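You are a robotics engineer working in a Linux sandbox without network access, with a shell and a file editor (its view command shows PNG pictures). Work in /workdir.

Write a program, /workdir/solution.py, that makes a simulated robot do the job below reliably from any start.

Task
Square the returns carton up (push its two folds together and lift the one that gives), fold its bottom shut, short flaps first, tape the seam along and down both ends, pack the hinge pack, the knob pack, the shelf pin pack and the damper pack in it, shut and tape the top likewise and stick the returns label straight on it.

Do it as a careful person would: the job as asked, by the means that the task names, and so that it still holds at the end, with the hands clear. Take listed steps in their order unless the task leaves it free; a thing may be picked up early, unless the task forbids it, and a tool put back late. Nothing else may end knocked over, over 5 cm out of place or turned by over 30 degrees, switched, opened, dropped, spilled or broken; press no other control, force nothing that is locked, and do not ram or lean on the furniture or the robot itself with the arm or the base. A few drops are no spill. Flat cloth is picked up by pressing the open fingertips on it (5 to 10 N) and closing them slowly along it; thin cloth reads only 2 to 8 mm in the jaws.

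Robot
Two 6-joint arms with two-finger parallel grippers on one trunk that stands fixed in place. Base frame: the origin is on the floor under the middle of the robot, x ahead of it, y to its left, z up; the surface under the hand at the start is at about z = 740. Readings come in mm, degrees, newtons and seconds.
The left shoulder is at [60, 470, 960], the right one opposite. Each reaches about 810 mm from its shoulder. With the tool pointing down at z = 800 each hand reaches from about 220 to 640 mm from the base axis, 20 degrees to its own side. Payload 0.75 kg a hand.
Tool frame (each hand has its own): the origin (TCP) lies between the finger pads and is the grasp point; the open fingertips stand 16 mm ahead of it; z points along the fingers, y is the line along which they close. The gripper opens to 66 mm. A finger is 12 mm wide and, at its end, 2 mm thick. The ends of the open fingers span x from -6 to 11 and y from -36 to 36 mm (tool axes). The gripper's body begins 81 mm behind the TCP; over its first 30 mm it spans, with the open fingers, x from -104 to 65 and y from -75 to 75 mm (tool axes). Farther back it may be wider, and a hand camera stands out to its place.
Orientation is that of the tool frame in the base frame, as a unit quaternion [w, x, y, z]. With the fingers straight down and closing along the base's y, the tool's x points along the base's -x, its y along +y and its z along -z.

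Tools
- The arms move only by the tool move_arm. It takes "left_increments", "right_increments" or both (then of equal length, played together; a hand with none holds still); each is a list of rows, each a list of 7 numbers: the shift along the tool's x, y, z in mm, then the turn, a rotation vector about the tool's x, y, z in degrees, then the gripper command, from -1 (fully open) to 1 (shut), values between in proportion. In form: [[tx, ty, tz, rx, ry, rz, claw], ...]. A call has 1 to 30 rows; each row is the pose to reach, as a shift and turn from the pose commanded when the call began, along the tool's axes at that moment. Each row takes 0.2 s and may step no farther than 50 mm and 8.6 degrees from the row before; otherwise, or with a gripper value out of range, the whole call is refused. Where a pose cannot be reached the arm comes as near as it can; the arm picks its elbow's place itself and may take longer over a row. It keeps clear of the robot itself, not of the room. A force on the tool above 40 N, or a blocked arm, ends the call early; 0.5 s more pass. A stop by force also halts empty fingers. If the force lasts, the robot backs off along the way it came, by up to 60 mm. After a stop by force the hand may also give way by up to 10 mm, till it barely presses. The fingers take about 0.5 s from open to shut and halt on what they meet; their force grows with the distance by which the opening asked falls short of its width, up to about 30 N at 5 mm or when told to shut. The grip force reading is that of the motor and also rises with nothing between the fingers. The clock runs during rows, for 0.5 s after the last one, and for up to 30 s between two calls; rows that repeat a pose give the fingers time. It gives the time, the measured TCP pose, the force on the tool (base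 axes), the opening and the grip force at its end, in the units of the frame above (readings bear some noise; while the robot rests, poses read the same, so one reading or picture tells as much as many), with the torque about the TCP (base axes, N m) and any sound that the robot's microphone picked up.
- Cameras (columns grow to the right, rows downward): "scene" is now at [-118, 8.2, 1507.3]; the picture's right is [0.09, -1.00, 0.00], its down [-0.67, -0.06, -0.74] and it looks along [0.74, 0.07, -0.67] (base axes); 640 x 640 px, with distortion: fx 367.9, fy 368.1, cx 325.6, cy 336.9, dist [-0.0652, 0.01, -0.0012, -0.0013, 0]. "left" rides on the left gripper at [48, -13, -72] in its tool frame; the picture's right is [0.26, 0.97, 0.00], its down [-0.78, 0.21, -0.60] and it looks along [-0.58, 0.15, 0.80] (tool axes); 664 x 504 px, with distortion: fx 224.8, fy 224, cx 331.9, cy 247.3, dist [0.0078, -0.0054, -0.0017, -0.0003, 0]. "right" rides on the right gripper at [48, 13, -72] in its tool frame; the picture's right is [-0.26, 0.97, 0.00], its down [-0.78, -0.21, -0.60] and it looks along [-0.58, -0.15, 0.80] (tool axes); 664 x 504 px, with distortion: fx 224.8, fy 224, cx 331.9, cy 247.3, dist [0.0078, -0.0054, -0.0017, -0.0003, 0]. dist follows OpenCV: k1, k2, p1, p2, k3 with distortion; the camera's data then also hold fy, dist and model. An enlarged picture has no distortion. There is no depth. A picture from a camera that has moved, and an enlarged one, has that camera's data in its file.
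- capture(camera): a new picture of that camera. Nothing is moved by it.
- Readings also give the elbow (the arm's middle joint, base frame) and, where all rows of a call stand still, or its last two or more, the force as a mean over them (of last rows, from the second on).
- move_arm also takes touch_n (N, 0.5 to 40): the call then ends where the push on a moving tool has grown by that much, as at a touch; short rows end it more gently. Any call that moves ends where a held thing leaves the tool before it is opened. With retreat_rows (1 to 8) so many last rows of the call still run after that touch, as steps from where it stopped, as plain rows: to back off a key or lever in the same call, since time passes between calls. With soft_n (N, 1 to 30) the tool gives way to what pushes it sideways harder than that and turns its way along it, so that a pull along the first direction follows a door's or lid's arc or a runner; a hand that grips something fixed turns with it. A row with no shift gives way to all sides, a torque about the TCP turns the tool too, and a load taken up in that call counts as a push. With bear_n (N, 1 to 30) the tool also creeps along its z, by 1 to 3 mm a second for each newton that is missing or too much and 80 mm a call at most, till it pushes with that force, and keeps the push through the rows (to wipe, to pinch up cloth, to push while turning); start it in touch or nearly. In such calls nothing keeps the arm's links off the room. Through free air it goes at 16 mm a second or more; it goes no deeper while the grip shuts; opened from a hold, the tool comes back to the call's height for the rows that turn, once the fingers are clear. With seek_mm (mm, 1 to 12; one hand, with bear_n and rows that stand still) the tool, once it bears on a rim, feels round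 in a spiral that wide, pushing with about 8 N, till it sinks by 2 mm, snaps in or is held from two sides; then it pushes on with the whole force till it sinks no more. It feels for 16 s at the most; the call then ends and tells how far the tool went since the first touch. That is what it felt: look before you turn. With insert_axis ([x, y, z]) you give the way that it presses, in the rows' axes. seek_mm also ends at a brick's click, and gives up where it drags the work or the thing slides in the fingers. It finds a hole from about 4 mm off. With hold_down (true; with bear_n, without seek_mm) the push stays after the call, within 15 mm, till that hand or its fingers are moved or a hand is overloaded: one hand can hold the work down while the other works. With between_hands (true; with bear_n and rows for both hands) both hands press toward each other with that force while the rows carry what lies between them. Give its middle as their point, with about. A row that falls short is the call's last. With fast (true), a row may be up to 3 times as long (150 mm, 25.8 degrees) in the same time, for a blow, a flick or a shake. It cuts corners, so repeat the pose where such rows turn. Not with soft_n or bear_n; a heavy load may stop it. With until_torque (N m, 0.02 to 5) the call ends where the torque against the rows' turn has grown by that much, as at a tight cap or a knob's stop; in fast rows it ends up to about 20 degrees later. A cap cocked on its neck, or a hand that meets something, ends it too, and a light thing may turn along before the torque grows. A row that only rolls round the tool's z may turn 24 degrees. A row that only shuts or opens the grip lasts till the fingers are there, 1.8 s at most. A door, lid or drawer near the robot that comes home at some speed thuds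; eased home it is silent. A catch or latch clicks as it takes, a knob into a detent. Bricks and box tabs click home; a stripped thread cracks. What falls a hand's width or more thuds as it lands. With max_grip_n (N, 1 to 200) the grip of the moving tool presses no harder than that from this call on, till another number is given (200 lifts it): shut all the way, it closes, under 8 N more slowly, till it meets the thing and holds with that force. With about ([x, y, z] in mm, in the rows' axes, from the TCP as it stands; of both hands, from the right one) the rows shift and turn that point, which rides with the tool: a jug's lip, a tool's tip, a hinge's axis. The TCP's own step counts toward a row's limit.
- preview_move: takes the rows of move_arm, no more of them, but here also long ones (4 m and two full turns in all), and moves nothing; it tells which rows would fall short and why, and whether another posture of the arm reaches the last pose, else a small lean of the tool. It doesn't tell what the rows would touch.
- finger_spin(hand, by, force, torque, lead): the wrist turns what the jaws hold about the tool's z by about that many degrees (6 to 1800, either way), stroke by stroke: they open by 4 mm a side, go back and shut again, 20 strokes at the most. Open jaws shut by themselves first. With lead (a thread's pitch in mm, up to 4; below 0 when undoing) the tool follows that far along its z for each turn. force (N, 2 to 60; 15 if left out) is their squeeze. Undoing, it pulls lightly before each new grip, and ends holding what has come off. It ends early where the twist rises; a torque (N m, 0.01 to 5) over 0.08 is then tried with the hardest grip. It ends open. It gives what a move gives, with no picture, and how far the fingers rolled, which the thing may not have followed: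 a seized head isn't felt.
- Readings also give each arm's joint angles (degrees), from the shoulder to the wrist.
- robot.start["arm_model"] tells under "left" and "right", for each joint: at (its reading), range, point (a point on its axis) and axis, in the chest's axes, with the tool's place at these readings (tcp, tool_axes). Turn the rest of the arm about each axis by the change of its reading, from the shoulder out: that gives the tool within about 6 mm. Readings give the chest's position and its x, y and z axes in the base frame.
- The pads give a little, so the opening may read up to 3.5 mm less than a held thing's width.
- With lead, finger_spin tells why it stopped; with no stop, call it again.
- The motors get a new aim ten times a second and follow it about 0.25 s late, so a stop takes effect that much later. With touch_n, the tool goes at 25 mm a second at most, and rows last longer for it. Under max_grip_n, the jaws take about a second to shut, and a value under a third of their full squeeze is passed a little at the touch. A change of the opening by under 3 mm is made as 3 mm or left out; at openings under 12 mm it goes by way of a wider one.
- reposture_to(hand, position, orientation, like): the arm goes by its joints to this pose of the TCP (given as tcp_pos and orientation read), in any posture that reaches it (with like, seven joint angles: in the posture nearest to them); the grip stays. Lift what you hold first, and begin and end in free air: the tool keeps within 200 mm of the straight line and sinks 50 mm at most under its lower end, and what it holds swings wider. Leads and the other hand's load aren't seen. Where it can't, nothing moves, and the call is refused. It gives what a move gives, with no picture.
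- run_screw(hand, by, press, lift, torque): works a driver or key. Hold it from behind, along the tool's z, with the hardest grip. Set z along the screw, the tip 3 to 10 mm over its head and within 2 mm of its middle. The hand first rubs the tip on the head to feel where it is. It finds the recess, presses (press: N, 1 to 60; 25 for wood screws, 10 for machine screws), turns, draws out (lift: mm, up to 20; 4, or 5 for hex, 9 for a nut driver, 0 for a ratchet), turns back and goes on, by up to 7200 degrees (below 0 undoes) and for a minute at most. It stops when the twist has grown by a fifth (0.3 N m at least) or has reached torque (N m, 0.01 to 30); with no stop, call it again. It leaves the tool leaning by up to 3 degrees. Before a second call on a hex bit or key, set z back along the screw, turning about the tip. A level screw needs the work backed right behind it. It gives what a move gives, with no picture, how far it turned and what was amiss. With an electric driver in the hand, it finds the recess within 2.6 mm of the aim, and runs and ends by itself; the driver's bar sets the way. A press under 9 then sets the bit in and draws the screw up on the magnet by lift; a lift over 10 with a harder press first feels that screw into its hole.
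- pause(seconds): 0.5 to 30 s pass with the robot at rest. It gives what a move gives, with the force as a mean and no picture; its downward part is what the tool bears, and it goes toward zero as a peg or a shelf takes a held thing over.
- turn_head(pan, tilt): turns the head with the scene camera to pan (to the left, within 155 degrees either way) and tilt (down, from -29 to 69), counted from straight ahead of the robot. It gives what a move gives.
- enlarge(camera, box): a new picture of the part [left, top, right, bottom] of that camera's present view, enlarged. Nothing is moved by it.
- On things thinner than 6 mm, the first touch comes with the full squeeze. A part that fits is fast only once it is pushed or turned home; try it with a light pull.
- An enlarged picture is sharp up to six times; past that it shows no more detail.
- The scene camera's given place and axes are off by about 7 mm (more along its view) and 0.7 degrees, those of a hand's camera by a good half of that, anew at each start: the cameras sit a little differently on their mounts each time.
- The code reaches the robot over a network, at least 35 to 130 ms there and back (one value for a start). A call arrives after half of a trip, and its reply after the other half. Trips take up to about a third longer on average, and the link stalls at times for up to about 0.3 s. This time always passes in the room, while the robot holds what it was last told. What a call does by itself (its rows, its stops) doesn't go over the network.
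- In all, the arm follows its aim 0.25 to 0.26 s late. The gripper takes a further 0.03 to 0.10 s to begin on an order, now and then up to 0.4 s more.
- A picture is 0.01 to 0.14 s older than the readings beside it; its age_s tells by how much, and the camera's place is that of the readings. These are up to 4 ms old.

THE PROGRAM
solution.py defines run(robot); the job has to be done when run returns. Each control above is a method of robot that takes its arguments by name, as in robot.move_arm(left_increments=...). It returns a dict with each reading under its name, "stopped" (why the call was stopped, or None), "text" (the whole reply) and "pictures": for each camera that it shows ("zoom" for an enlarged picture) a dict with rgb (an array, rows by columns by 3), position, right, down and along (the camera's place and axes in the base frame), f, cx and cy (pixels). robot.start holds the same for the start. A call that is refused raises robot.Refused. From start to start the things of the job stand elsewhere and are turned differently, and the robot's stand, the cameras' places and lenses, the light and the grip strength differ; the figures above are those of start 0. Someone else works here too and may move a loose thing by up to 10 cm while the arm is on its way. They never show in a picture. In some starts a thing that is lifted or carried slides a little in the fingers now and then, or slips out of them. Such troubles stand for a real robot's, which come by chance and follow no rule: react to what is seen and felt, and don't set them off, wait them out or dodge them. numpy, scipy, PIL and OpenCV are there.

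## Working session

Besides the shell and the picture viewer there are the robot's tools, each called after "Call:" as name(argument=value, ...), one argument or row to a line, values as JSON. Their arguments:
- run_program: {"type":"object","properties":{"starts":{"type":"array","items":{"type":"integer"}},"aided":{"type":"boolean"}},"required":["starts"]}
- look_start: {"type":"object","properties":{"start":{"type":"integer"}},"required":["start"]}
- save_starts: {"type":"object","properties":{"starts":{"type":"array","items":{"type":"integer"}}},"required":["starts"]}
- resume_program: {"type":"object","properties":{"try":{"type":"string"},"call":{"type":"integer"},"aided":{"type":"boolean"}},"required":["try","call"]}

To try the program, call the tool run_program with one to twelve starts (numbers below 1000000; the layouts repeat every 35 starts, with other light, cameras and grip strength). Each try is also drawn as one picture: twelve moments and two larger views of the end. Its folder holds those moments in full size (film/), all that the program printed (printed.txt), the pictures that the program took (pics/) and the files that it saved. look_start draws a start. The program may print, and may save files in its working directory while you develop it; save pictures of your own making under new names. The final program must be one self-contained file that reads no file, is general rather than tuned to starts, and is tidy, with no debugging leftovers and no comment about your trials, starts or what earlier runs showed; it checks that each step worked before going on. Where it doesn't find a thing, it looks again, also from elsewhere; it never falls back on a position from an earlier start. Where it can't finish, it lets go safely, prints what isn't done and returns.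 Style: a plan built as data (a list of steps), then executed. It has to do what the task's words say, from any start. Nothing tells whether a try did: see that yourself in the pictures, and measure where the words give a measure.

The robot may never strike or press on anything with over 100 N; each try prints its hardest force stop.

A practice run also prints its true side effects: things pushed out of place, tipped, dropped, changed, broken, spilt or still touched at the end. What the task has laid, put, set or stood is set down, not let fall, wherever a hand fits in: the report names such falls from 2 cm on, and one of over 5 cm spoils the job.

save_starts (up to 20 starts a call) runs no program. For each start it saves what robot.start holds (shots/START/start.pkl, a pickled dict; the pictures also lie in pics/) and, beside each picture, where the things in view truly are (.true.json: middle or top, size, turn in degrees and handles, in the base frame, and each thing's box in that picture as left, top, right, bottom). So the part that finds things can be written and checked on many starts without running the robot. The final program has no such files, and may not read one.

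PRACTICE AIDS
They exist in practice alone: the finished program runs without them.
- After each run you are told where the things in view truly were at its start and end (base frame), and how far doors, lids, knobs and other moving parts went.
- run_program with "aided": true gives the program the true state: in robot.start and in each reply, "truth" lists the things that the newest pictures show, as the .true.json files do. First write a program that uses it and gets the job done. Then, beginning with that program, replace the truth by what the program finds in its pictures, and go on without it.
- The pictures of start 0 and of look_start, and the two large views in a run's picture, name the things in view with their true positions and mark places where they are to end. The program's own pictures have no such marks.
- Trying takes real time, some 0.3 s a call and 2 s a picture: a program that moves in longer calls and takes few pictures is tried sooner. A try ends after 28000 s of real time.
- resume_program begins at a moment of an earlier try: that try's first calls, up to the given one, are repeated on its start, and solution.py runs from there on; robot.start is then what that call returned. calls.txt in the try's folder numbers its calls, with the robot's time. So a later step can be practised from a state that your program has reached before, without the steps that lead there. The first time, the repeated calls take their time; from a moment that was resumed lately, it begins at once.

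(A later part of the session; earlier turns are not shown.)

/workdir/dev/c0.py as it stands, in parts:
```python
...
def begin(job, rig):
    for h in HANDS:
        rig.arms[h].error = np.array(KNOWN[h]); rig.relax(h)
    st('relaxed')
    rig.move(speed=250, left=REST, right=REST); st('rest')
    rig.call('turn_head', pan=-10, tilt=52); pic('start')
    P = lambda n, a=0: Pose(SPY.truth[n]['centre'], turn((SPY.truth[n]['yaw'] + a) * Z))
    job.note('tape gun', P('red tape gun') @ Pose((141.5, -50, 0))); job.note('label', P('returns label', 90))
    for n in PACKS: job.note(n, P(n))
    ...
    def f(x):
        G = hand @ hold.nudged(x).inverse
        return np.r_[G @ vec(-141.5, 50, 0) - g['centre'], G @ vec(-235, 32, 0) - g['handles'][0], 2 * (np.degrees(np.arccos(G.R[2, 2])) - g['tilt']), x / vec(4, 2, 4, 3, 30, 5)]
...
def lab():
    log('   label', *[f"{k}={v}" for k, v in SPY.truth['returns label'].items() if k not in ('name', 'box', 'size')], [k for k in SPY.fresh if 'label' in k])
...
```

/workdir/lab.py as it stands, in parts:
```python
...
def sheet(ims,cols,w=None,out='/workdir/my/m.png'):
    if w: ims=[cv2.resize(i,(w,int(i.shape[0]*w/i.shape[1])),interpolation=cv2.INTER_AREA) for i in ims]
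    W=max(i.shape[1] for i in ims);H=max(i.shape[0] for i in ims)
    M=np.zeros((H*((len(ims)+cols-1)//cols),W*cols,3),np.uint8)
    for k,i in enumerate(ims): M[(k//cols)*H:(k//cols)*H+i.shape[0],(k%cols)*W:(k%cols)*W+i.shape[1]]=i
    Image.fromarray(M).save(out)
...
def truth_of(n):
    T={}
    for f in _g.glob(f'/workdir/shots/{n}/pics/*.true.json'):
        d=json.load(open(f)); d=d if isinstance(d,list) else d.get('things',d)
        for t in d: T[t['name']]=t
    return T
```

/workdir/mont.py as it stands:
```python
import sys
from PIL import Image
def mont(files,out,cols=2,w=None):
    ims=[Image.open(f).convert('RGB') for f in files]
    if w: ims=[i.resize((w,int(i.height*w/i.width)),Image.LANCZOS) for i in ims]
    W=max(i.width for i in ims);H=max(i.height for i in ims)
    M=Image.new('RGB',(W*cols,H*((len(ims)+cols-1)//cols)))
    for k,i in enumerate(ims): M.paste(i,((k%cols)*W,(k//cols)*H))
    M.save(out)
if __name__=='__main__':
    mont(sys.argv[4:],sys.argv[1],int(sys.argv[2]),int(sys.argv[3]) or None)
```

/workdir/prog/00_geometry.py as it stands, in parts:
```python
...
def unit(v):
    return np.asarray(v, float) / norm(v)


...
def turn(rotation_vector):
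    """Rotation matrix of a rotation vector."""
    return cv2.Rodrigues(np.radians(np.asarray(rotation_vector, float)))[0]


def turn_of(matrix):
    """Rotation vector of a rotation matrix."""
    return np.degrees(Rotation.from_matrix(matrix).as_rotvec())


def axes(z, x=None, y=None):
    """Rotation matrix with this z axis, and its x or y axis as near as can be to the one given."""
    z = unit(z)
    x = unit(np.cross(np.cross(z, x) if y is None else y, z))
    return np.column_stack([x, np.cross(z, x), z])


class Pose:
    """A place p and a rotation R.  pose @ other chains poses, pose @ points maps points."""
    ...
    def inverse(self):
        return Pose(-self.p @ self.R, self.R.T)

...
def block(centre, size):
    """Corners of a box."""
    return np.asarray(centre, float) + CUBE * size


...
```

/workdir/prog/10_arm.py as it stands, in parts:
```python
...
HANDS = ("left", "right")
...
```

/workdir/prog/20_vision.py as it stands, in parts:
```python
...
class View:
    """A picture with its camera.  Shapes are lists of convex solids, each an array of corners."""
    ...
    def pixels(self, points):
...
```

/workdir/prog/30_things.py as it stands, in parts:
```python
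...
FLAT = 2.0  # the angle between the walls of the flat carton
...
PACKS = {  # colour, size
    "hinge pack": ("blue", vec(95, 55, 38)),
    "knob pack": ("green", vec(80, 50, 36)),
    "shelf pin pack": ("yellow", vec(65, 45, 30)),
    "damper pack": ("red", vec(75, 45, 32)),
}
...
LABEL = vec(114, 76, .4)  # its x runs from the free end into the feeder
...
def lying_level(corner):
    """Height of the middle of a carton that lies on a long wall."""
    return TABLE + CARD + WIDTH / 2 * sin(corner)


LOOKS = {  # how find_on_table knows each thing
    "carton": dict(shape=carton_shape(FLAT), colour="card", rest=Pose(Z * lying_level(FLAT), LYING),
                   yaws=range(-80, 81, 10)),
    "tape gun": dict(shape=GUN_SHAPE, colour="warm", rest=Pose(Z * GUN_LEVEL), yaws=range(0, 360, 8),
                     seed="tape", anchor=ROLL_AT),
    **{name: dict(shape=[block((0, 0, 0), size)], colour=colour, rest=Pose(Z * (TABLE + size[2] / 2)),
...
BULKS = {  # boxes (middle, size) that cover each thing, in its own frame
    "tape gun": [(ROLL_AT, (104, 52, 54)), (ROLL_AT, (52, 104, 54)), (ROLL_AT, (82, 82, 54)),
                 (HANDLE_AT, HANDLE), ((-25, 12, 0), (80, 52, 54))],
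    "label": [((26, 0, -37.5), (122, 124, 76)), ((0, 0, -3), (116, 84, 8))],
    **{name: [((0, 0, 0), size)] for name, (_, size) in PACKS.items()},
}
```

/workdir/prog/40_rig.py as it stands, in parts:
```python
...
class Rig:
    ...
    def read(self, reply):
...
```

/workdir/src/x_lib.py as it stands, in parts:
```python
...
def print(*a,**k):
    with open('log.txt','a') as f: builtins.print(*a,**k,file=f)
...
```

```bash
cd /workdir && for f in k1 t7 l1 l2; do echo "#### $f"; cat dev/$f.py; done; cat dry.py last.sh lab.py
```

```text
#### k1
def experiment(job, rig):
    pic('s'); C = standing(); log(C.p, C.yaw); tr()
    def show(k, p=True):
        st(k); tr()
        if p: pic(k, C.p + 60 * Z, 420)
    rig.grip(force=10, left=66, right=66)
    both(rig, lambda s: [fork(C, s, 135, 119, 45), fork(C, s, 135, 52, 45), fork(C, s, 102, 52, 30)], speed=100)
    both(rig, lambda s: [fork(C, s, 95, 52, 12, F=3), fork(C, s, 92, 52, 0, F=12)], speed=50); show('b1')
    both(rig, lambda s: [fork(C, s, 92, 52, -r / 40, r, F=12) for r in range(15, 91, 15)], speed=80); show('b2')
    both(rig, lambda s: fork(C, s, 92, 52, -2.3, 90, 30, F=12), speed=12, opening=30); rig.call('pause', seconds=3); show('b3'); mark('rolled')
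    both(rig, lambda s: fork(C, s, 92, 52, -2.3, 90, 66, F=12), speed=15, opening=66); tr()
    both(rig, lambda s: [fork(C, s, 92, 52, -2, 75, F=12), fork(C, s, 92, 52, -1.5, 60, F=12), fork(C, s, 92, 52, 0, 60), fork(C, s, 135, 52, 12, 60), fork(C, s, 175, 52, 35, 60)], speed=80); show('b4'); mark('far')
    C = standing(); rig.grip(left=0, right=0); a0 = dict(left=SPY.truth['returns carton back bottom flap']['now'], right=0)
    rig.move(**{h: [on_long(C + 50 * Z + s * 150 * C.R[:, 0], s, a0[h], 15), on_long(C + 50 * Z, s, a0[h], 15), on_long(C, s, a0[h], 15)] for h, s in ENDS.items()}); show('b5')
    rig.move(speed=50, **{h: on_long(C, s, a0[h], F=1.5) for h, s in ENDS.items()}); tr()
    for k, A in enumerate(([.15, .3], [.45, .6], [.75, .9, 1])):
        rig.move(speed=60, **{h: [on_long(C, s, a0[h] + (90 - a0[h]) * a, F=3.5) for a in A] for h, s in ENDS.items()}); show(f'c{k}')
    rig.call('pause', seconds=4)
    both(rig, lambda s: [on_long(C, s, a) for a in (75, 60, 45)] + [on_long(C + 40 * Z, s, 40)], speed=80); show('c3'); mark('creased')
    C = standing()
    def end(C, s, gap=0, F=0, z=15): return Press(C @ placing(TIP, (s * (127 + gap), 0, z), from_end(s, 48)[0]), -s * F * C.R[:, 0])
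    both(rig, lambda s: [end(C, s, 15, z=140), end(C, s, 15)]); rig.grip(left=66, right=66)
    D = Pose((405, -165, C.p[2]), turn(-40 * Z))
    both(rig, lambda s: [end(C, s, 0, 3)], speed=50); show('c4')
    both(rig, lambda s: [end(C.toward(D, k / 6), s, 0, 3) for k in range(1, 7)], speed=100); show('c5')
    both(rig, lambda s: [end(D, s, 15)], speed=50); show('c6'); mark('turned')
#### t7
def roller(C, hold, x, z, th, F=(0, 0, 0)):
    G = Pose((x, 0, z), axes(-Y, x=cos(th) * X - sin(th) * Z)); grip = hold @ vec(3, 0, 4)
    M = np.cross(grip, G.R.T @ F)[2] / 1000 - .004 * np.cross(vec(-120, 50, 0) - grip, G.R[2])[2]
    give = np.sign(M) * max(abs(M) - .65, 0) * 9
    return Press(C @ G @ hold.swung(-give * Z, grip), C.R @ np.asarray(F, float), hold.inverse.p)
def experiment(job, rig):
    C = seen(Pose((400, -165, 876), turn(-38 * Z))); hold = job.hold
    R = lambda *a: roller(C, hold, *a)
    def go(*a, speed=40, see=None, **k):
        rig.move(speed=speed, right=R(*a), **k)
        if see: pic(see, C @ vec(a[0], 0, 50), 300)
        log('>', SPY.n, *a)
    held = rig.left.target
    go(150, -4, 96, speed=100); go(135.6, -4, 96); go(135.6, -4, 96, -7.5 * X, left=Press(held, C.R @ vec(3, 0, -20)))
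    go(135.6, 42, 96, (-7.5, 0, 1)); go(137, 44, 94, left=Press(held, -18 * Z)); go(136, 71, 90); go(112, 71, 88); go(112, 66.1, 88, -9 * Z)
    go(30, 66.1, 86, (-1.2, 0, -9))
    side = C @ placing(TIP, (-40, 64, 54.1), axes(-vec(-.5, .87, 1.05), x=Z))
    rig.move(speed=60, left=[rig.left.target, rig.left.target + 50 * Z - 20 * C.R[:, 0]])
    rig.grip(left=0); rig.travel('left', side + 50 * Z, [side]); rig.move(speed=60, left=[side, Press(side, -18 * Z)]); tr(); mark('side')
    go(-112, 66.1, 60, (-1.2, 0, -9)); go(-112, 70, 56); go(-141, 70, 42); go(-141, 38, 36); go(-135.6, 38, 35, 8 * X, left=Press(side, C.R @ vec(-3, 0, -18)))
    go(-135.6, -4, 35, (8, 0, -1)); mark('down')
    for th in (42, 47, 51, 55, 59): go(-123.6 - max(12, 29 * sin(th - 24.4)), -4, th, 6 * X)
    go(-145, -4, 56, left=Press(side, -18 * Z)); go(-180, 0, 56); rig.move(right=R(-180, 60, 60).pose - 170 * C.R[:, 1]); pic('c0', C.p, 400)
    rig.move(left=[side, side + 60 * Z + 40 * C.R[:, 1]]); carton_box(rig, C, 56); home = job.places['tape gun']
    p = home @ gun_hold(35); rig.travel('right', p + 110 * Z, [p])
    rig.move(speed=50, right=[p + 45 * Z, p]); rig.right.load = None; rig.right.carried = np.zeros((0, 4)); rig.move(right=p); rig.grip(right=44); rig.move(right=p + 90 * Z); job.note('tape gun', home)
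    rig.travel('right', C @ Pose((190, -30, 60), axes((-.2, .3, -1), x=X))); pic('c1', camera='right'); pic('c2', C.p, 400); mark('taped')
#### l1
def lab():
    log('   label', *[f"{k}={v}" for k, v in SPY.truth['returns label'].items() if k not in ('name', 'box', 'size')], [k for k in SPY.fresh if 'label' in k])
def experiment(job, rig):
    C = seen(Pose((400, -165, 876), turn(-38 * Z)))
    D = Pose((385, -85, C.p[2]), turn(-90 * Z)); shove(rig, C, D); C = seen(D, 'b0'); carton_box(rig, C, 56); job.C = C; mark('shoved')
    L = job.places['label']; pinch = placing((3, 0, 9), (-48, 0, 0), axes((cos(27), 0, -sin(27)), x=-Y))
    rig.grip(left=34); rig.travel('left', L @ (pinch + (-35, 0, 15)), [L @ pinch]); pic('b1', camera='left')
    rig.move(speed=40, left=[L @ (pinch - 20 * X), L @ pinch]); st('at', 'left'); pic('b2', L.p, 250); lab(); mark('at')
    rig.grip(left=0); st('shut', 'left'); pic('b3', camera='left'); lab()
    for k, d in enumerate((20, 50, 100)):
        rig.move(speed=30, left=L @ (pinch + (-d, 0, d * .5))); st(d, 'left'); pic(f'b{4 + k}', L.p - X * d, 300); lab()
    pic('b7', camera='left'); mark('got')
    G = C @ Pose((0, -44, 54.1)); rig.travel('left', G @ pinch + 70 * Z, [G @ pinch]); pic('b8', G.p + 40 * Z, 300); pic('b9', camera='left'); lab(); log((G + 70 * Z).p); mark('over')
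    rig.move(speed=40, left=G @ pinch + 6 * Z); pic('c0', G.p, 300); lab(); log(G.p)
#### l2
def experiment(job, rig):
    pic('s'); C = job.C; pinch = placing((3, 0, 9), (-48, 0, 0), axes((cos(27), 0, -sin(27)), x=-Y)); G = C @ Pose((0, -44, 54.1))
    rig.move(speed=40, left=G @ pinch + 4 * Z); lab()
    def dab(x, h=0, F=0): return Press(G @ placing(TIP, (x, 0, h), from_end(1, 72)[0] @ turn(180 * Z)), -F * Z)
    rig.grip(right=44); rig.travel('right', dab(40, 40).pose); rig.move(speed=50, right=[dab(40, 2), dab(40, 0, 12)]); st('press'); pic('b0', G.p, 300); lab()
    rig.grip(left=10); st('open', 'left'); lab(); rig.move(speed=30, left=G @ (pinch + (-30, 0, 10))); st('out', 'left'); pic('b1', G.p, 300); lab()
    rig.move(left=G @ (pinch + (-130, 0, 40))); rig.move(right=dab(40, 30)); pic('b2', G.p, 200); lab()
    for x in (0, -40): rig.move(speed=70, dwell=2, right=[dab(x, 15), dab(x, 2), dab(x, 0, 12)]); rig.move(right=[dab(x, 2), dab(x, 15)]); lab()
    rig.move(right=dab(120, 60)); pic('b3', G.p, 200); mark('labelled')
    def at(a): return Pose(vec(*C.p[:2], TABLE + 88.6 * sin(a) + max(137 * cos(a), -54.1 * cos(a)) + 15), C.R @ turn(a * X))
    A = range(0, 181, 10); rig.grip(left=0, right=66)
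    for h, s in ENDS.items(): rig.travel(h, clamp(C, s, 70).pose, [clamp(at(a), s) for a in A]); pic('c' + h, camera=h)
    mark('flip')
    both(rig, lambda s: [clamp(C, s), clamp(C, s, 0, 10)], speed=60, dwell=2); st('clamp'); tr()
    both(rig, lambda s: [clamp(at(a), s, 0, 10) for a in A[:10]], speed=100); st('half'); tr(); pic('b6', C.p, 500); lab()
    both(rig, lambda s: [clamp(at(a), s, 0, 10) for a in A[10:]], speed=100); U = at(180) - 15 * Z; both(rig, lambda s: clamp(U, s, 0, 10), speed=40); st('down'); tr(); pic('b7', C.p, 500)
    both(rig, lambda s: [clamp(U, s), clamp(U, s, 50)], speed=60); tr(); pic('b8', U.p, 500); mark('up')
"""kinematic dry run of solution.py; usage: dry.py [start]"""
import os,sys,json,glob,pickle,shutil
shutil.rmtree('/tmp/dry',ignore_errors=True); os.makedirs('/tmp/dry'); os.chdir('/tmp/dry')
exec(compile(open('/workdir/solution.py').read(),'/workdir/solution.py','exec'))
N=int(sys.argv[1]) if len(sys.argv)>1 else 0
class Fake:
    class Refused(Exception): pass
    def __init__(s):
        s.s0=pickle.load(open(f'/workdir/shots/{N}/start.pkl','rb')); s.A={h:Arm(h) for h in HANDS}; s.t=0
        s.q={h:np.delete(s.s0[h+'_joint angles'],2) for h in HANDS}; s.w={h:66 for h in HANDS}
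        s.T=list(pickle.load(open('/workdir/runs/010_start0/start.pkl','rb'))[3].values())
        if STATE:
            J=pickle.loads(zlib.decompress(base64.b64decode(STATE)))[1]; s.q={h:J.rig.arms[h].aim for h in HANDS}; s.T=s.T+J.rig.readings.get('truth',[])
        s.start=s.reply()
    def reply(s,**k):
        r=dict(t=s.t,stopped=None,text='',truth=s.T,**k)
        for h in HANDS:
            q=s.q[h]+s.A[h].lag(s.q[h],np.zeros(6)); P=s.A[h].nominal(q)
            r.update({h+'_tcp_pos':P.p,h+'_orientation':np.roll(Rotation.from_matrix(P.R).as_quat(),1),h+'_joint angles':np.insert(q,2,0),h+'_gripper_width':round(s.w[h]),h+'_ft_force':[0,0,0],h+'_ft_torque':[0,0,0],h+'_grip_force':0})
        return r
    def go(s,h,P,near):
        Q=s.A[h].nominal_postures(P); assert Q,('out of reach',h,P.p)
        q=min(Q,key=lambda q:abs(q-near).sum())
        if abs(q[4])<6 and abs(s.q[h][4])>=6: log(f'    !! #{SPY.n} {h} wrist singular',q.round())
        s.q[h]=q
    def reposture_to(s,hand,position,orientation,like):
        s.go(hand,Pose(position,Rotation.from_quat(np.roll(orientation,-1)).as_matrix()),np.delete(like,2)); s.t+=1; return s.reply()
    def move_arm(s,**k):
        for h in HANDS:
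            P=s.A[h].nominal(s.q[h]); last=P; rows=k.get(h+'_increments',[]); assert len(rows)<=30
            for row in rows:
                n=P.nudged(row[:6]); assert norm(n.p-last.p)<50 and norm(turn_of(last.R.T@n.R))<8.6,'row too long'; last=n
                s.go(h,n,s.q[h]); s.w[h]=(1-row[6])*33
            if rows: T=.2*len(rows)+.7
        s.t+=T; return s.reply()
    def capture(s,camera): return s.reply(pictures={camera:s.s0['pictures'][camera]})
    def enlarge(s,camera,box): return s.reply(pictures={'zoom':s.s0['pictures'][camera]})
    def pause(s,**k): return s.reply()
    turn_head=pause
run(Fake())
L=open('log.txt').read()
print(L if os.environ.get('V') else '\n'.join(l for l in L.split('Traceback')[0].split('\n') if '!!' in l or l.startswith('>'))+L[len(L.split('Traceback')[0]):][-700:])
d=$(ls -d /workdir/runs/* | sort -V | tail -1); [ -n "$R" ] && d=$(ls -d /workdir/runs/$R); cd $d; c=$1; w=$2; shift; shift; rm -f ../../my/m.png
F=$(for f in "$@" fail; do ls -v $f.png 2>/dev/null; done); [ -n "$F" ] && python3 ../../mont.py ../../my/m.png $c $w $F; grep -v '^ *[~^]*$' log.txt | cut -c1-${W:-230} | tail -${N:-40}; date +%T
import glob as _g
for _f in sorted(_g.glob('/workdir/prog/*.py'))+['/workdir/dev/harness.py']: exec(compile(open(_f).read(),_f,'exec'))
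log=print
def rd(n): return _g.glob(f'/workdir/runs/{n:03d}_*')[0] if isinstance(n,int) else f'/workdir/runs/{n[0]:03d}_start{n[1]}'
def ld(n,name): return pickle.load(open(f'{rd(n)}/{name}.pkl','rb'))
def calls(n):
    out=[]
    with open(rd(n)+'/calls.pkl','rb') as f:
        while True:
            try: out.append(pickle.load(f))
            except EOFError: return out
def ldview(n,name):
    p,pose,arms,T=ld(n,name); v=View(p); v.pose=pose; return v,arms,T
def sheet(ims,cols,w=None,out='/workdir/my/m.png'):
    if w: ims=[cv2.resize(i,(w,int(i.shape[0]*w/i.shape[1])),interpolation=cv2.INTER_AREA) for i in ims]
    W=max(i.shape[1] for i in ims);H=max(i.shape[0] for i in ims)
    M=np.zeros((H*((len(ims)+cols-1)//cols),W*cols,3),np.uint8)
    for k,i in enumerate(ims): M[(k//cols)*H:(k//cols)*H+i.shape[0],(k%cols)*W:(k%cols)*W+i.shape[1]]=i
    Image.fromarray(M).save(out)
def sketch(im,view,shape,col=(0,255,0)):
    for solid in shape:
        cv2.polylines(im,[cv2.convexHull(np.round(np.clip(view.pixels(solid),-5000,5000)*8).astype(np.int32))],True,col,1,cv2.LINE_AA,3)
    return im
def truth_of(n):
    T={}
    for f in _g.glob(f'/workdir/shots/{n}/pics/*.true.json'):
        d=json.load(open(f)); d=d if isinstance(d,list) else d.get('things',d)
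        for t in d: T[t['name']]=t
    return T
```

View /workdir/start0/pics/000_scene.png

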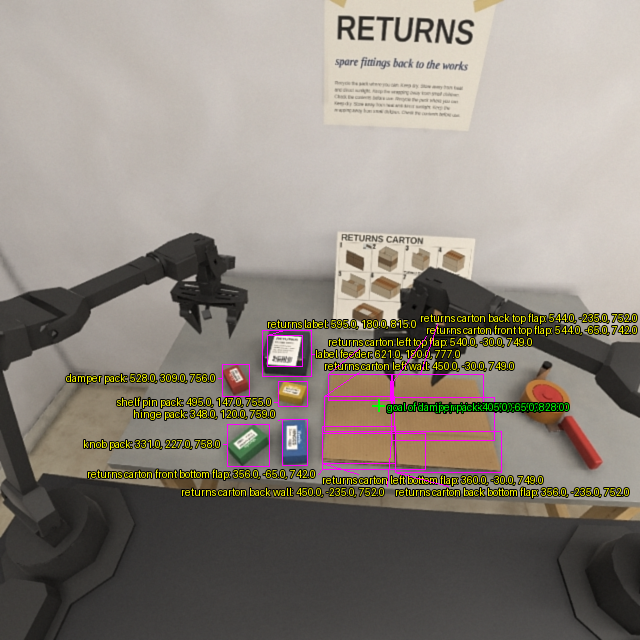

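```bash
cd /workdir && cat > /tmp/lay.py <<'E'
exec(open('/workdir/lab.py').read())
import matplotlib
E
python3 -c "import matplotlib; print(matplotlib.__version__)"; cat > /tmp/lay.py <<'E'
exec(open('/workdir/lab.py').read())
ims=[]
for n in range(35):
    T=truth_of(n)
    im=np.full((230,400,3),255,np.uint8)
    def px(p): return np.round(np.column_stack([(500-p[:,1])*.3,(860-p[:,0])*.3])).astype(np.int32)
    def rect(c,yaw,s,col,th=-1):
        P=Pose((c[0],c[1],0),turn(yaw*Z))@np.array([(a*s[0]/2,b*s[1]/2,0) for a,b in((-1,-1),(1,-1),(1,1),(-1,1))])
        cv2.fillPoly(im,[px(P)],col) if th<0 else cv2.polylines(im,[px(P)],True,col,th)
    for x in range(100,900,100): cv2.line(im,(0,int((860-x)*.3)),(400,int((860-x)*.3)),(230,230,230) if x!=400 else (170,170,170))
    for y in range(-800,600,100): cv2.line(im,(int((500-y)*.3),0),(int((500-y)*.3),230),(230,230,230) if y else (170,170,170))
    c=T['returns carton']; e=turn(c['yaw']*Z)@X
    rect(np.array(c['centre'])+85*e,c['yaw'],(410,274),(200,160,110))
    for k,col in zip(PACKS,((0,0,255),(0,160,0),(230,200,0),(255,0,0))):
        if k in T: rect(T[k]['centre'],T[k]['yaw'],PACKS[k][1],col)
    if 'label feeder' in T: f=T['label feeder']; rect(f['centre'],f['yaw'],(120,118),(40,40,70))
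    if 'returns label' in T: f=T['returns label']; rect(f['centre'],f['yaw'],(76,114),(150,150,150))
    if 'red tape gun' in T: f=T['red tape gun']; rect(f['centre'],f['yaw'],(310,110),(200,0,0),1)
    cv2.putText(im,str(n),(5,20),0,.6,(0,0,0),2); cv2.rectangle(im,(0,0),(399,229),(0,0,0))
    ims.append(im)
sheet(ims,5)
print(truth_of(0)['returns label'],truth_of(0)['label feeder'],truth_of(0)['hinge pack'])
E
python3 /tmp/lay.py
```

```text
Traceback (most recent call last):
  File "<string>", line 1, in <module>
    import matplotlib; print(matplotlib.__version__)
    ^^^^^^^^^^^^^^^^^
ModuleNotFoundError: No module named 'matplotlib'
Traceback (most recent call last):
  File "/tmp/lay.py", line 12, in <module>
    c=T['returns carton']; e=turn(c['yaw']*Z)@X
      ~^^^^^^^^^^^^^^^^^^
KeyError: 'returns carton'
```

View /workdir/my/m.png

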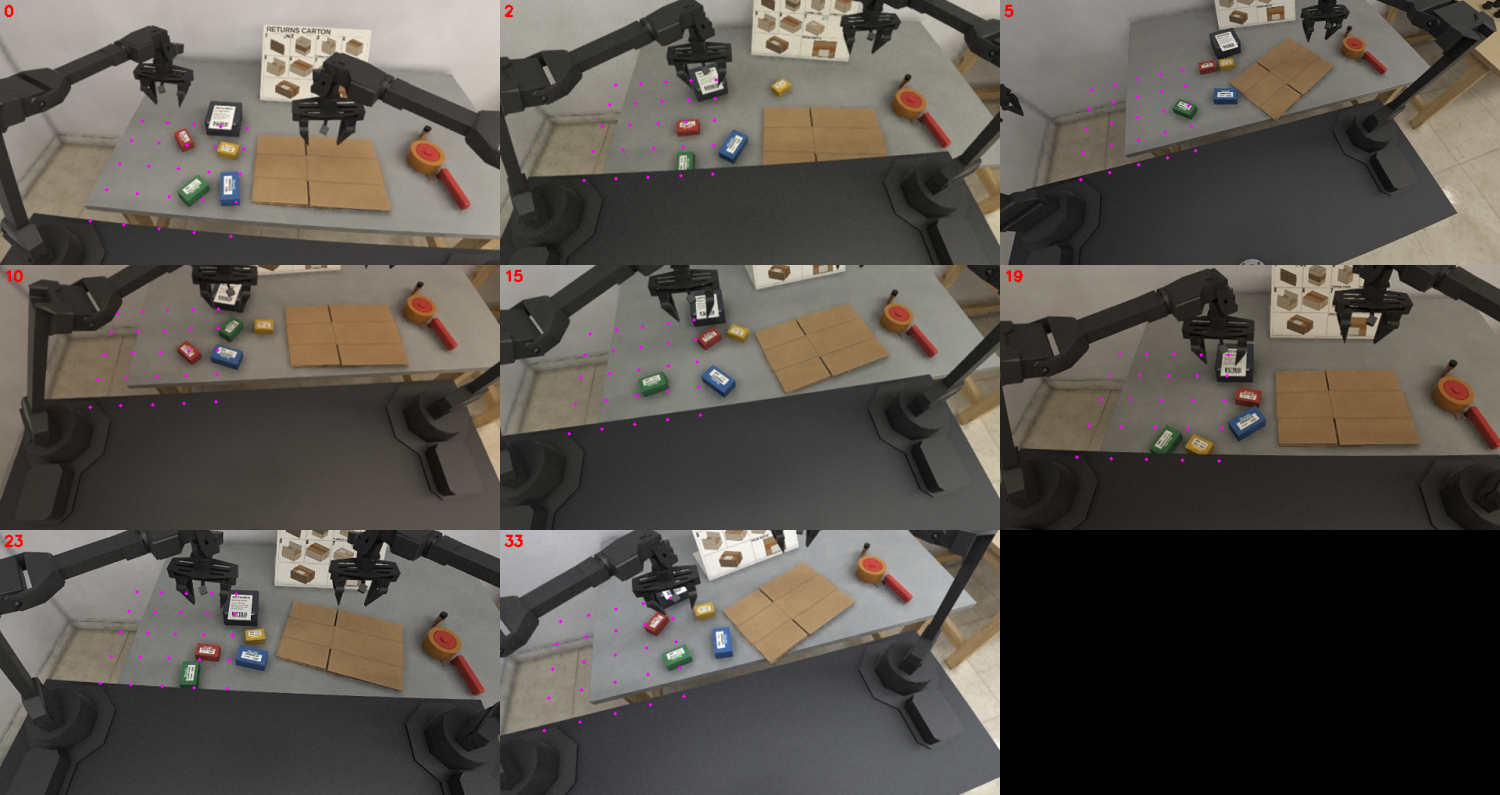

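```bash
cd /workdir && cat >> lab.py <<'E'
def layout_of(n):
    """true poses of the things of layout n (None where the aid doesn't list them)"""
    T=truth_of(n%35); L={}
    P=lambda k,a=0: Pose(T[k]['centre'],turn((T[k]['yaw']+a)*Z))
    b=T['returns carton back wall']; l=T['returns carton left wall']
    e=unit((np.array(b['centre'])-l['centre'])*(1,1,0)); mid=np.array(b['centre'])-85*e
    L['carton']=Pose((mid[0],mid[1],lying_level(FLAT)),axes(-np.cross(Z,e),x=e))
    for k in PACKS: L[k]=P(k) if k in T else None
    L['label']=P('returns label',90) if 'returns label' in T else (P('label feeder',90)@Pose((-26,0,38)) if 'label feeder' in T else None)
    L['tape gun']=P('red tape gun')@Pose((141.5,-50,0)) if 'red tape gun' in T else None
    return L
E
cat > /tmp/lay.py <<'E'
exec(open('/workdir/lab.py').read())
ims=[]
for n in range(35):
    L=layout_of(n)
    im=np.full((230,400,3),255,np.uint8)
    def px(p): return np.round(np.column_stack([(500-p[:,1])*.3,(860-p[:,0])*.3])).astype(np.int32)
    def draw(P,shape,col):
        for s in shape: cv2.fillConvexPoly(im,cv2.convexHull(px(P@s)),col)
    for x in range(100,900,100): cv2.line(im,(0,int((860-x)*.3)),(400,int((860-x)*.3)),(230,230,230) if x!=400 else (170,170,170))
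    for y in range(-800,600,100): cv2.line(im,(int((500-y)*.3),0),(int((500-y)*.3),230),(230,230,230) if y else (170,170,170))
    draw(L['carton'],LOOKS['carton']['shape'],(200,160,110))
    for k,col in zip(list(PACKS)+['tape gun'],((0,0,255),(0,160,0),(230,200,0),(255,0,0),(200,60,0))):
        if L[k]: draw(L[k],LOOKS[k]['shape'],col)
    if L['label']: draw(L['label'],[block(*BULKS['label'][0])],(40,40,70)); draw(L['label'],[block((0,0,0),LABEL)],(170,170,170))
    cv2.putText(im,str(n),(5,20),0,.6,(0,0,0),2); cv2.rectangle(im,(0,0),(399,229),(0,0,0))
    ims.append(im)
    if None in L.values(): print(n,[k for k in L if L[k] is None],end='; ')
sheet(ims,5)
E
python3 /tmp/lay.py
```

```text
0 ['tape gun']; 1 ['tape gun']; 3 ['tape gun']; 4 ['tape gun']; 6 ['tape gun']; 7 ['tape gun']; 8 ['tape gun']; 9 ['tape gun']; 10 ['tape gun']; 12 ['tape gun']; 13 ['tape gun']; 14 ['tape gun']; 15 ['tape gun']; 16 ['tape gun']; 18 ['tape gun']; 19 ['tape gun']; 20 ['tape gun']; 21 ['tape gun']; 22 ['tape gun']; 23 ['tape gun']; 24 ['tape gun']; 25 ['tape gun']; 26 ['tape gun']; 27 ['tape gun']; 28 ['tape gun']; 29 ['tape gun']; 30 ['tape gun']; 31 ['tape gun']; 32 ['tape gun']; 33 ['tape gun']; 34 ['tape gun']; 
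```

View /workdir/my/m.png

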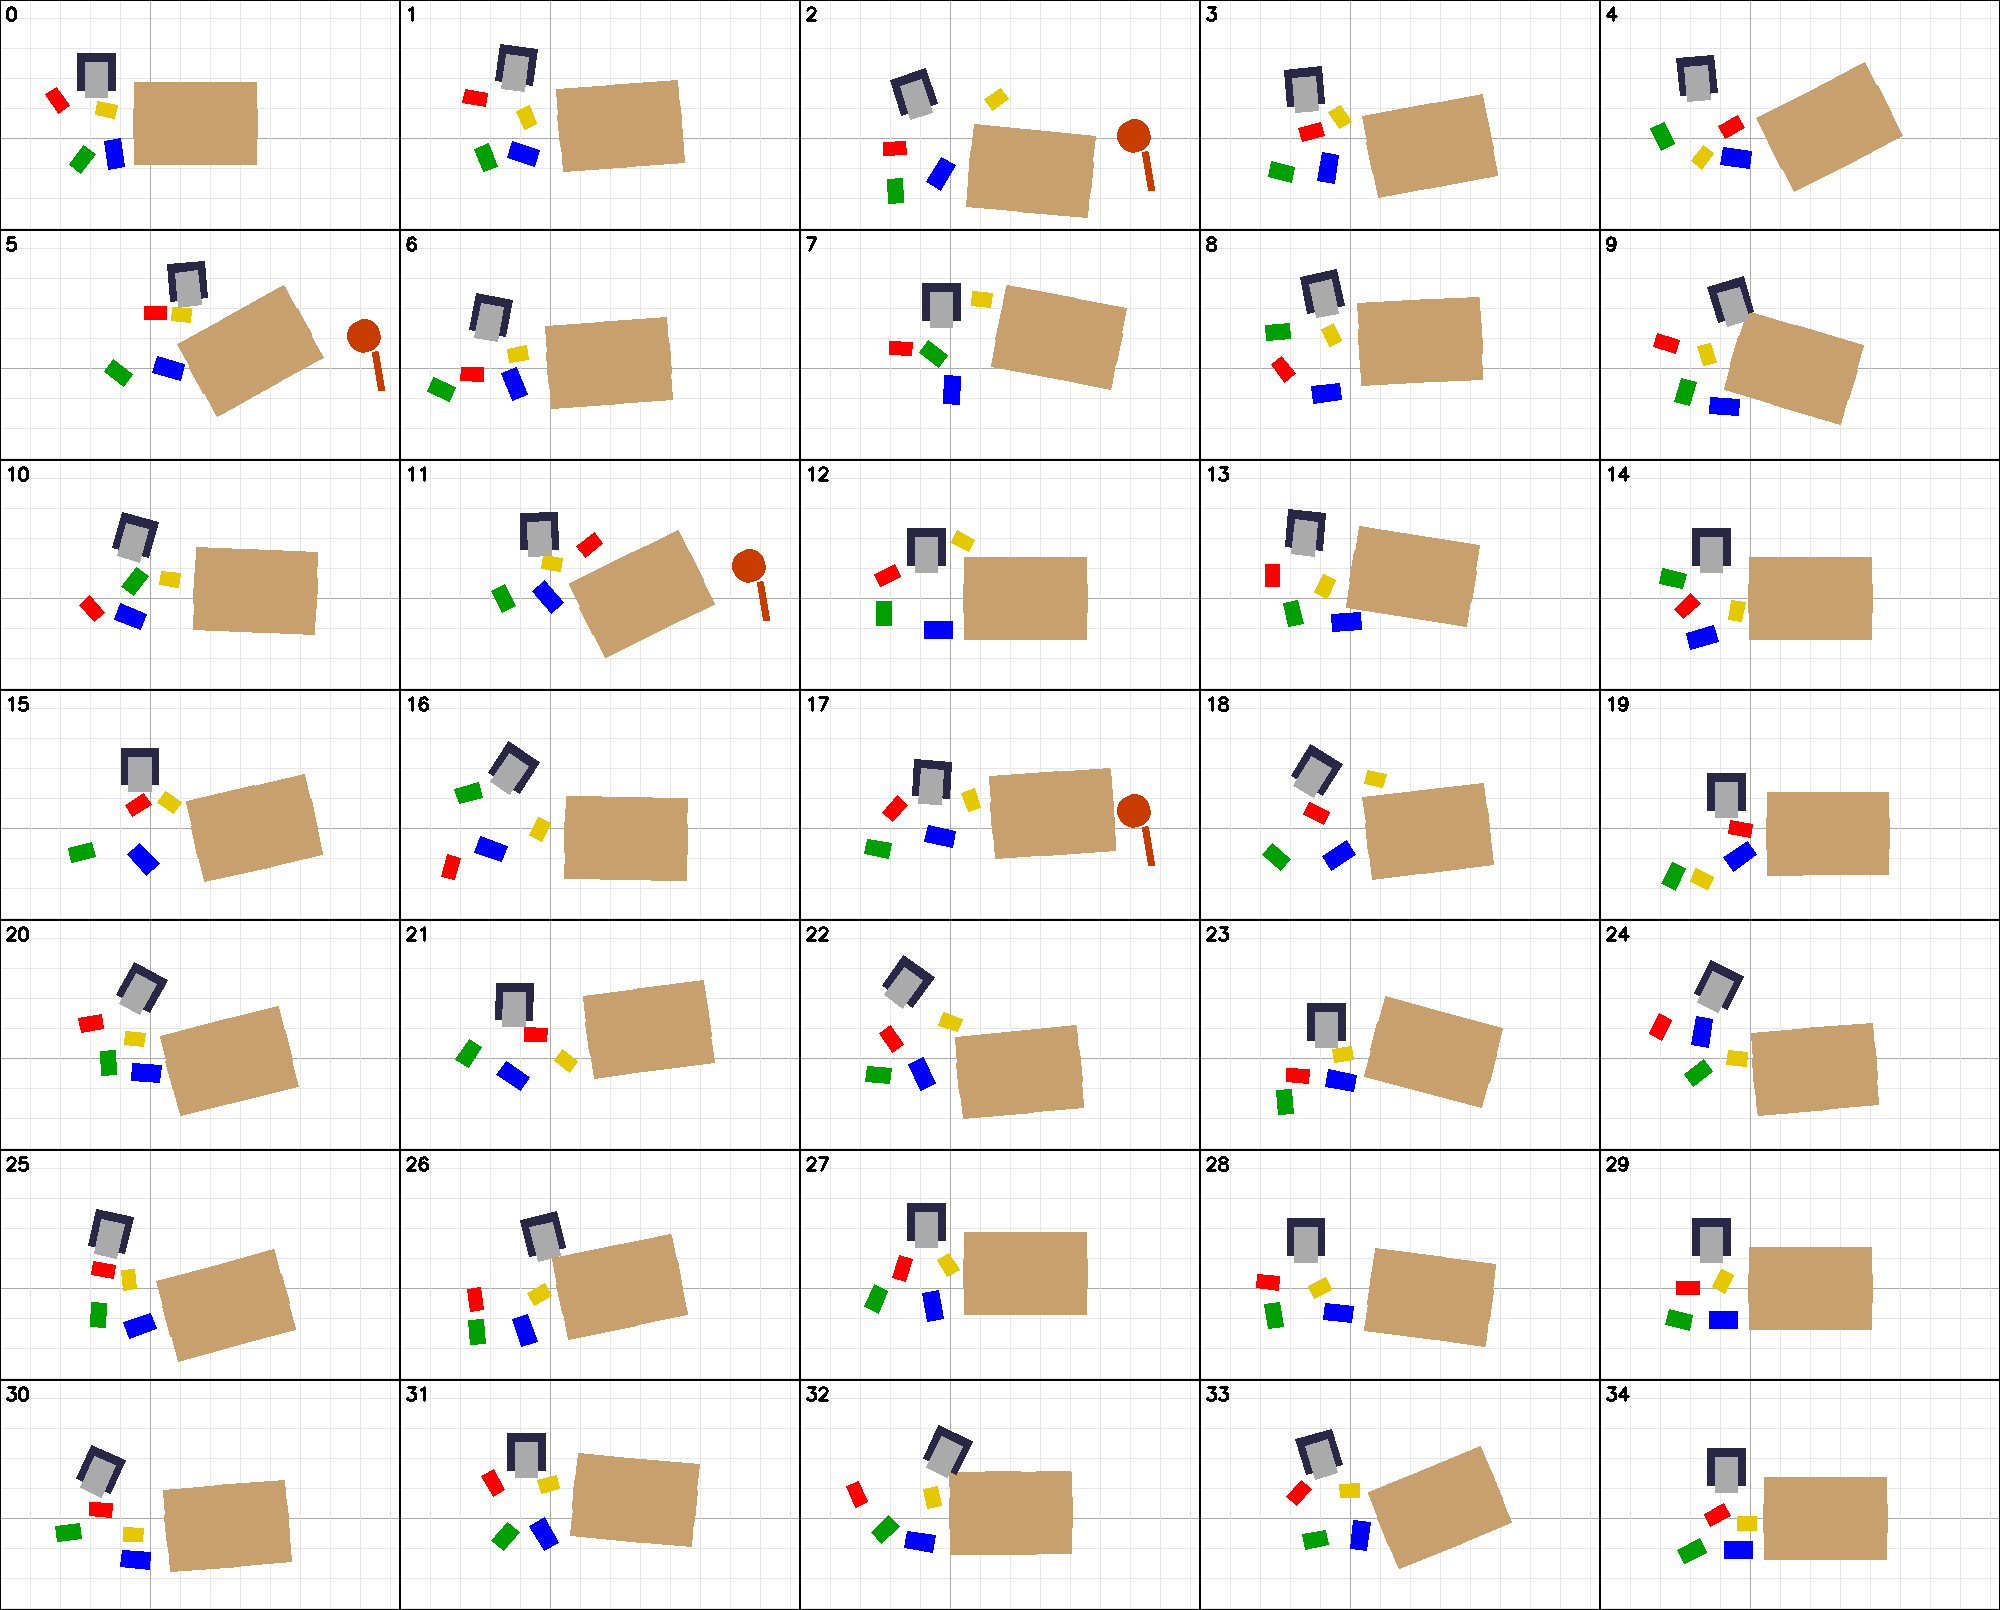

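```bash
cd /workdir && cat > /tmp/tab.py <<'E'
exec(open('/workdir/lab.py').read())
ims=[]
xs=np.arange(800,150,-4.); ys=np.arange(600,-900,-4.)
G=np.stack([*np.meshgrid(xs,ys,indexing='ij'),np.full((len(xs),len(ys)),740.)],-1)
for n in range(35):
    s=pickle.load(open(f'/workdir/shots/{n}/start.pkl','rb')); v=View(s['pictures']['scene'])
    p=v.pixels(G).astype(np.float32)
    im=cv2.remap(np.clip(v.rgb/v.balance,0,255).astype(np.uint8),p[...,0],p[...,1],cv2.INTER_LINEAR)
    for x in (300,400): im[int((800-x)/4),::6]=(255,0,255)
    for y in (0,300): im[::6,int((600-y)/4)]=(255,0,255)
    cv2.putText(im,str(n),(5,20),0,.6,(255,0,0),2); ims.append(im)
sheet(ims,5)
E
python3 /tmp/tab.py
```

```text
(no output)
```

View /workdir/my/m.png

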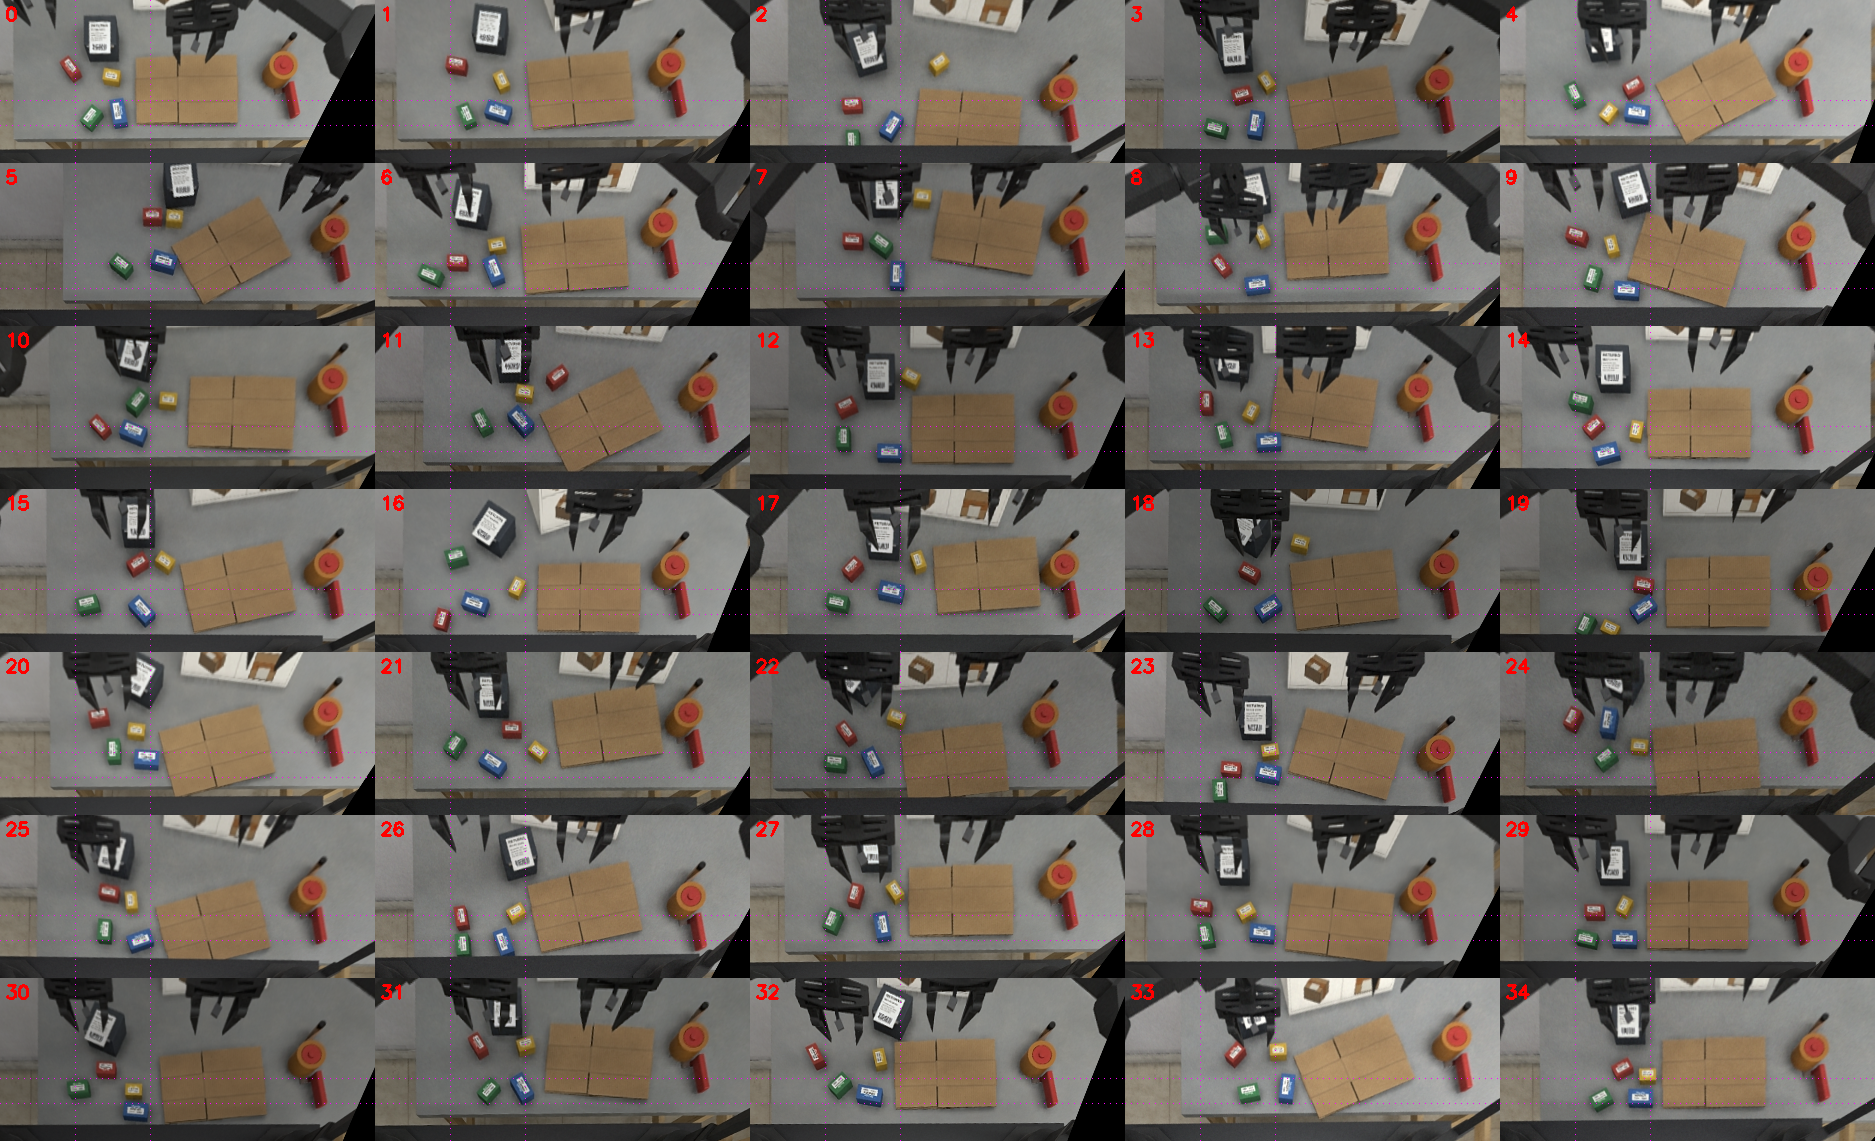

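```bash
cd /workdir && ls runs/055*/pics | head -8; ls runs/055*/pics | wc -l; du -sh runs; df -h . | tail -1; cut -c1-200 runs/033*/log.txt | grep -v '^ *[~^]*$' | head -24; cut -c1-200 runs/046*/log.txt | head -4; cat > /tmp/m.py <<'E'
exec(open('/workdir/lab.py').read())
for h in HANDS:
    M=[]
    for n in range(35):
        s=pickle.load(open(f'/workdir/shots/{n}/start.pkl','rb')); p=s['pictures'][h]
        told=Pose(s[h+'_tcp_pos'],Rotation.from_quat(np.roll(s[h+'_orientation'],-1)).as_matrix())
        m=told.inverse@Pose(p['position'],np.column_stack([p['right'],p['down'],p['along']])); M.append(np.r_[m.p,turn_of(m.R)])
    print(np.mean(M,0),np.std(M,0).round(2))
E
python3 /tmp/m.py
```

```text
231_left.json
231_left.png
232_scene.json
232_scene.png
237_zoom.json
237_zoom.png
240_zoom.json
240_zoom.png
22
971M	runs
/dev/vda        252G  2.7G   79G   4% /
    T baw=88 lw=92 rw=92 | retcar [451 -74 742] y-91 t0
    T baw=98 lw=82 rw=82 | retcar [452 -58 742] y-91 t0
    T lb=3 baw=101 lw=79 rw=79 | retcar [425 -60 742] y-103 t0
#40 t90 clamp: l [364  59 853] e[ 3.8  1.2 -1.2] q[-0.3  0.3 -0.3  0.2 -0.1  0.6] F[ 4  4 -6] w66.0 ; r [ 366 -213  858] e[ 5.7 -3.4  3.2] q[-0.8 -0.4 -0.4 -0.1  0.   0.9] F[ 2 -8 -3] w66.0
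    T fb=1 lb=21 baw=90 lw=90 rw=90 | retcar [425 -84 742] y-104 t1
== mark clamp #40 t90
#41 t93 half: l [375  63 980] e[ 0.3  1.4 -3.7] q[-0.2  0.3  0.2 -0.2 -0.   0.2] F[ 0  6 -5] w66.0 ; r [ 374 -207  982] e[-0.  -1.9 -2.3] q[-0.3  0.2  0.3 -0.   0.1 -0.1] F[ 0 -6 -4] w66.0
    T fb=1 lb=23 baw=90 lw=90 rw=90 | retcar [348 -77 856] y-101 t39
#44 t97 down: l [426  68 972] e[1.3 0.2 1.3] q[-0.1 -0.  -0.2 -0.  -0.  -0.1] F[1 6 3] w66.0 ; r [ 425 -201  970] e[-0.1 -1.8 -1.1] q[-0.3  0.   0.1 -0.3  0.   0.3] F[-1 -6  1] w66.0
    T fb=1 lb=25 baw=90 lw=90 rw=90 | retcar [319 -71 899] y-92 t84
== mark held #45 t97
#46 t99 25: l [420  49 971] e[-4.6 -3.2 -1.3] q[0.5 0.1 0.2 0.1 0.1 0.2] F[ 0  6 -1] w66.0 ; r [ 422 -182  971] e[-3.1  2.5 -2.1] q[ 0.4  0.2  0.4  0.4  0.1 -0.2] F[ 0 -5 -2] w66.0
    T fb=-4 lb=41 rb=15 baw=97 lw=83 rw=83 | retcar [323 -52 876] y-84 t90
#47 t101 45: l [424  37 968] e[-1.   1.  -1.7] q[-0.1 -0.   0.5  0.6  0.  -0. ] F[-7 10  6] w66.0 ; r [ 425 -172  968] e[ 0.2 -4.  -1.3] q[-0.6 -0.1  0.5  0.3  0.2  0. ] F[ 0 -7  3] w66.0
    T bab=-1 fb=-6 lb=53 rb=29 baw=97 lw=83 rw=83 | retcar [327 -54 876] y-84 t90
#48 t103 65: l [429  25 960] e[ 4.4  4.  -0.5] q[-0.6  0.1 -0.1  0.1  0.2  0.6] F[-6 10  8] w66.0 ; r [ 425 -154  960] e[-0.1 -1.1 -0.3] q[-0.3 -0.1  0.3  0.5 -0.1  0. ] F[-2 -5  7] w66.0
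    T bab=-4 fb=-7 lb=66 rb=56 baw=95 lw=85 rw=85 | retcar [329 -56 876] y-85 t90
    T bab=-2 fb=-2 lb=34 rb=27 baw=96 lw=84 rw=84 | retcar [328 -54 876] y-85 t90
== mark creased #49 t105
#51 t110 90: l [407  23 939] e[-1.1 -0.3 -2.2] q[ 0.   0.   0.4  0.2 -0.3 -0.1] F[-4  3  3] w66.0 ; r [ 424 -134  939] e[ 1.9 -2.1 -2.2] q[-0.4  0.4 -0.2  0.1  0.3 -0.3] F[-2 -2  5] w66.0
    T bab=-2 fb=-2 lb=92 rb=93 baw=92 lw=88 rw=88 | retcar [329 -61 876] y-83 t90
    T bab=-2 fb=-2 lb=51 rb=48 baw=94 lw=86 rw=86 | retcar [329 -60 876] y-82 t90
== mark k0 #53 t113
#55 t117 105: l [402  26 924] e[-2.1  1.9 -4.3] q[ 0.1  0.1  0.5 -0.2  0.2 -0.3] F[ 0 -1  8] w66.0 ; r [ 426 -135  926] e[-0.4 -2.8 -2. ] q[-0.2 -0.   0.4 -0.   0.1 -0.1] F[3 2 7] w66.0
[415.2 -53.4 876.2] -83.4856561762013
    T lb=51 rb=48 lw=86 | retcar [329 -60 876] y-82 t90
#57 t119 b1: l [470  59 929] e[ 0.2 -1.  -3.3] q[ 0.1  0.4 -0.1  0.2 -0.2  1. ] F[ 1 -1 12] w66.0 ; r [ 492 -152  928] e[-1.8 -0.3 -4.2] q[ 0.1  0.1  0.7  0.2 -0.4  1.1] F[-1  0 14] w66.0
    T lb=103 rb=103 lw=88 | retcar [330 -64 876] y-82 t90
[ 49.4 -13.  -72.6 -31.1 -24.   72.4] [0.2 0.2 0.1 0.1 0.1 0.1]
[ 48.3  13.1 -72.2 -25.7 -33.4 100.8] [0.1 0.2 0.2 0.1 0.1 0.1]
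```

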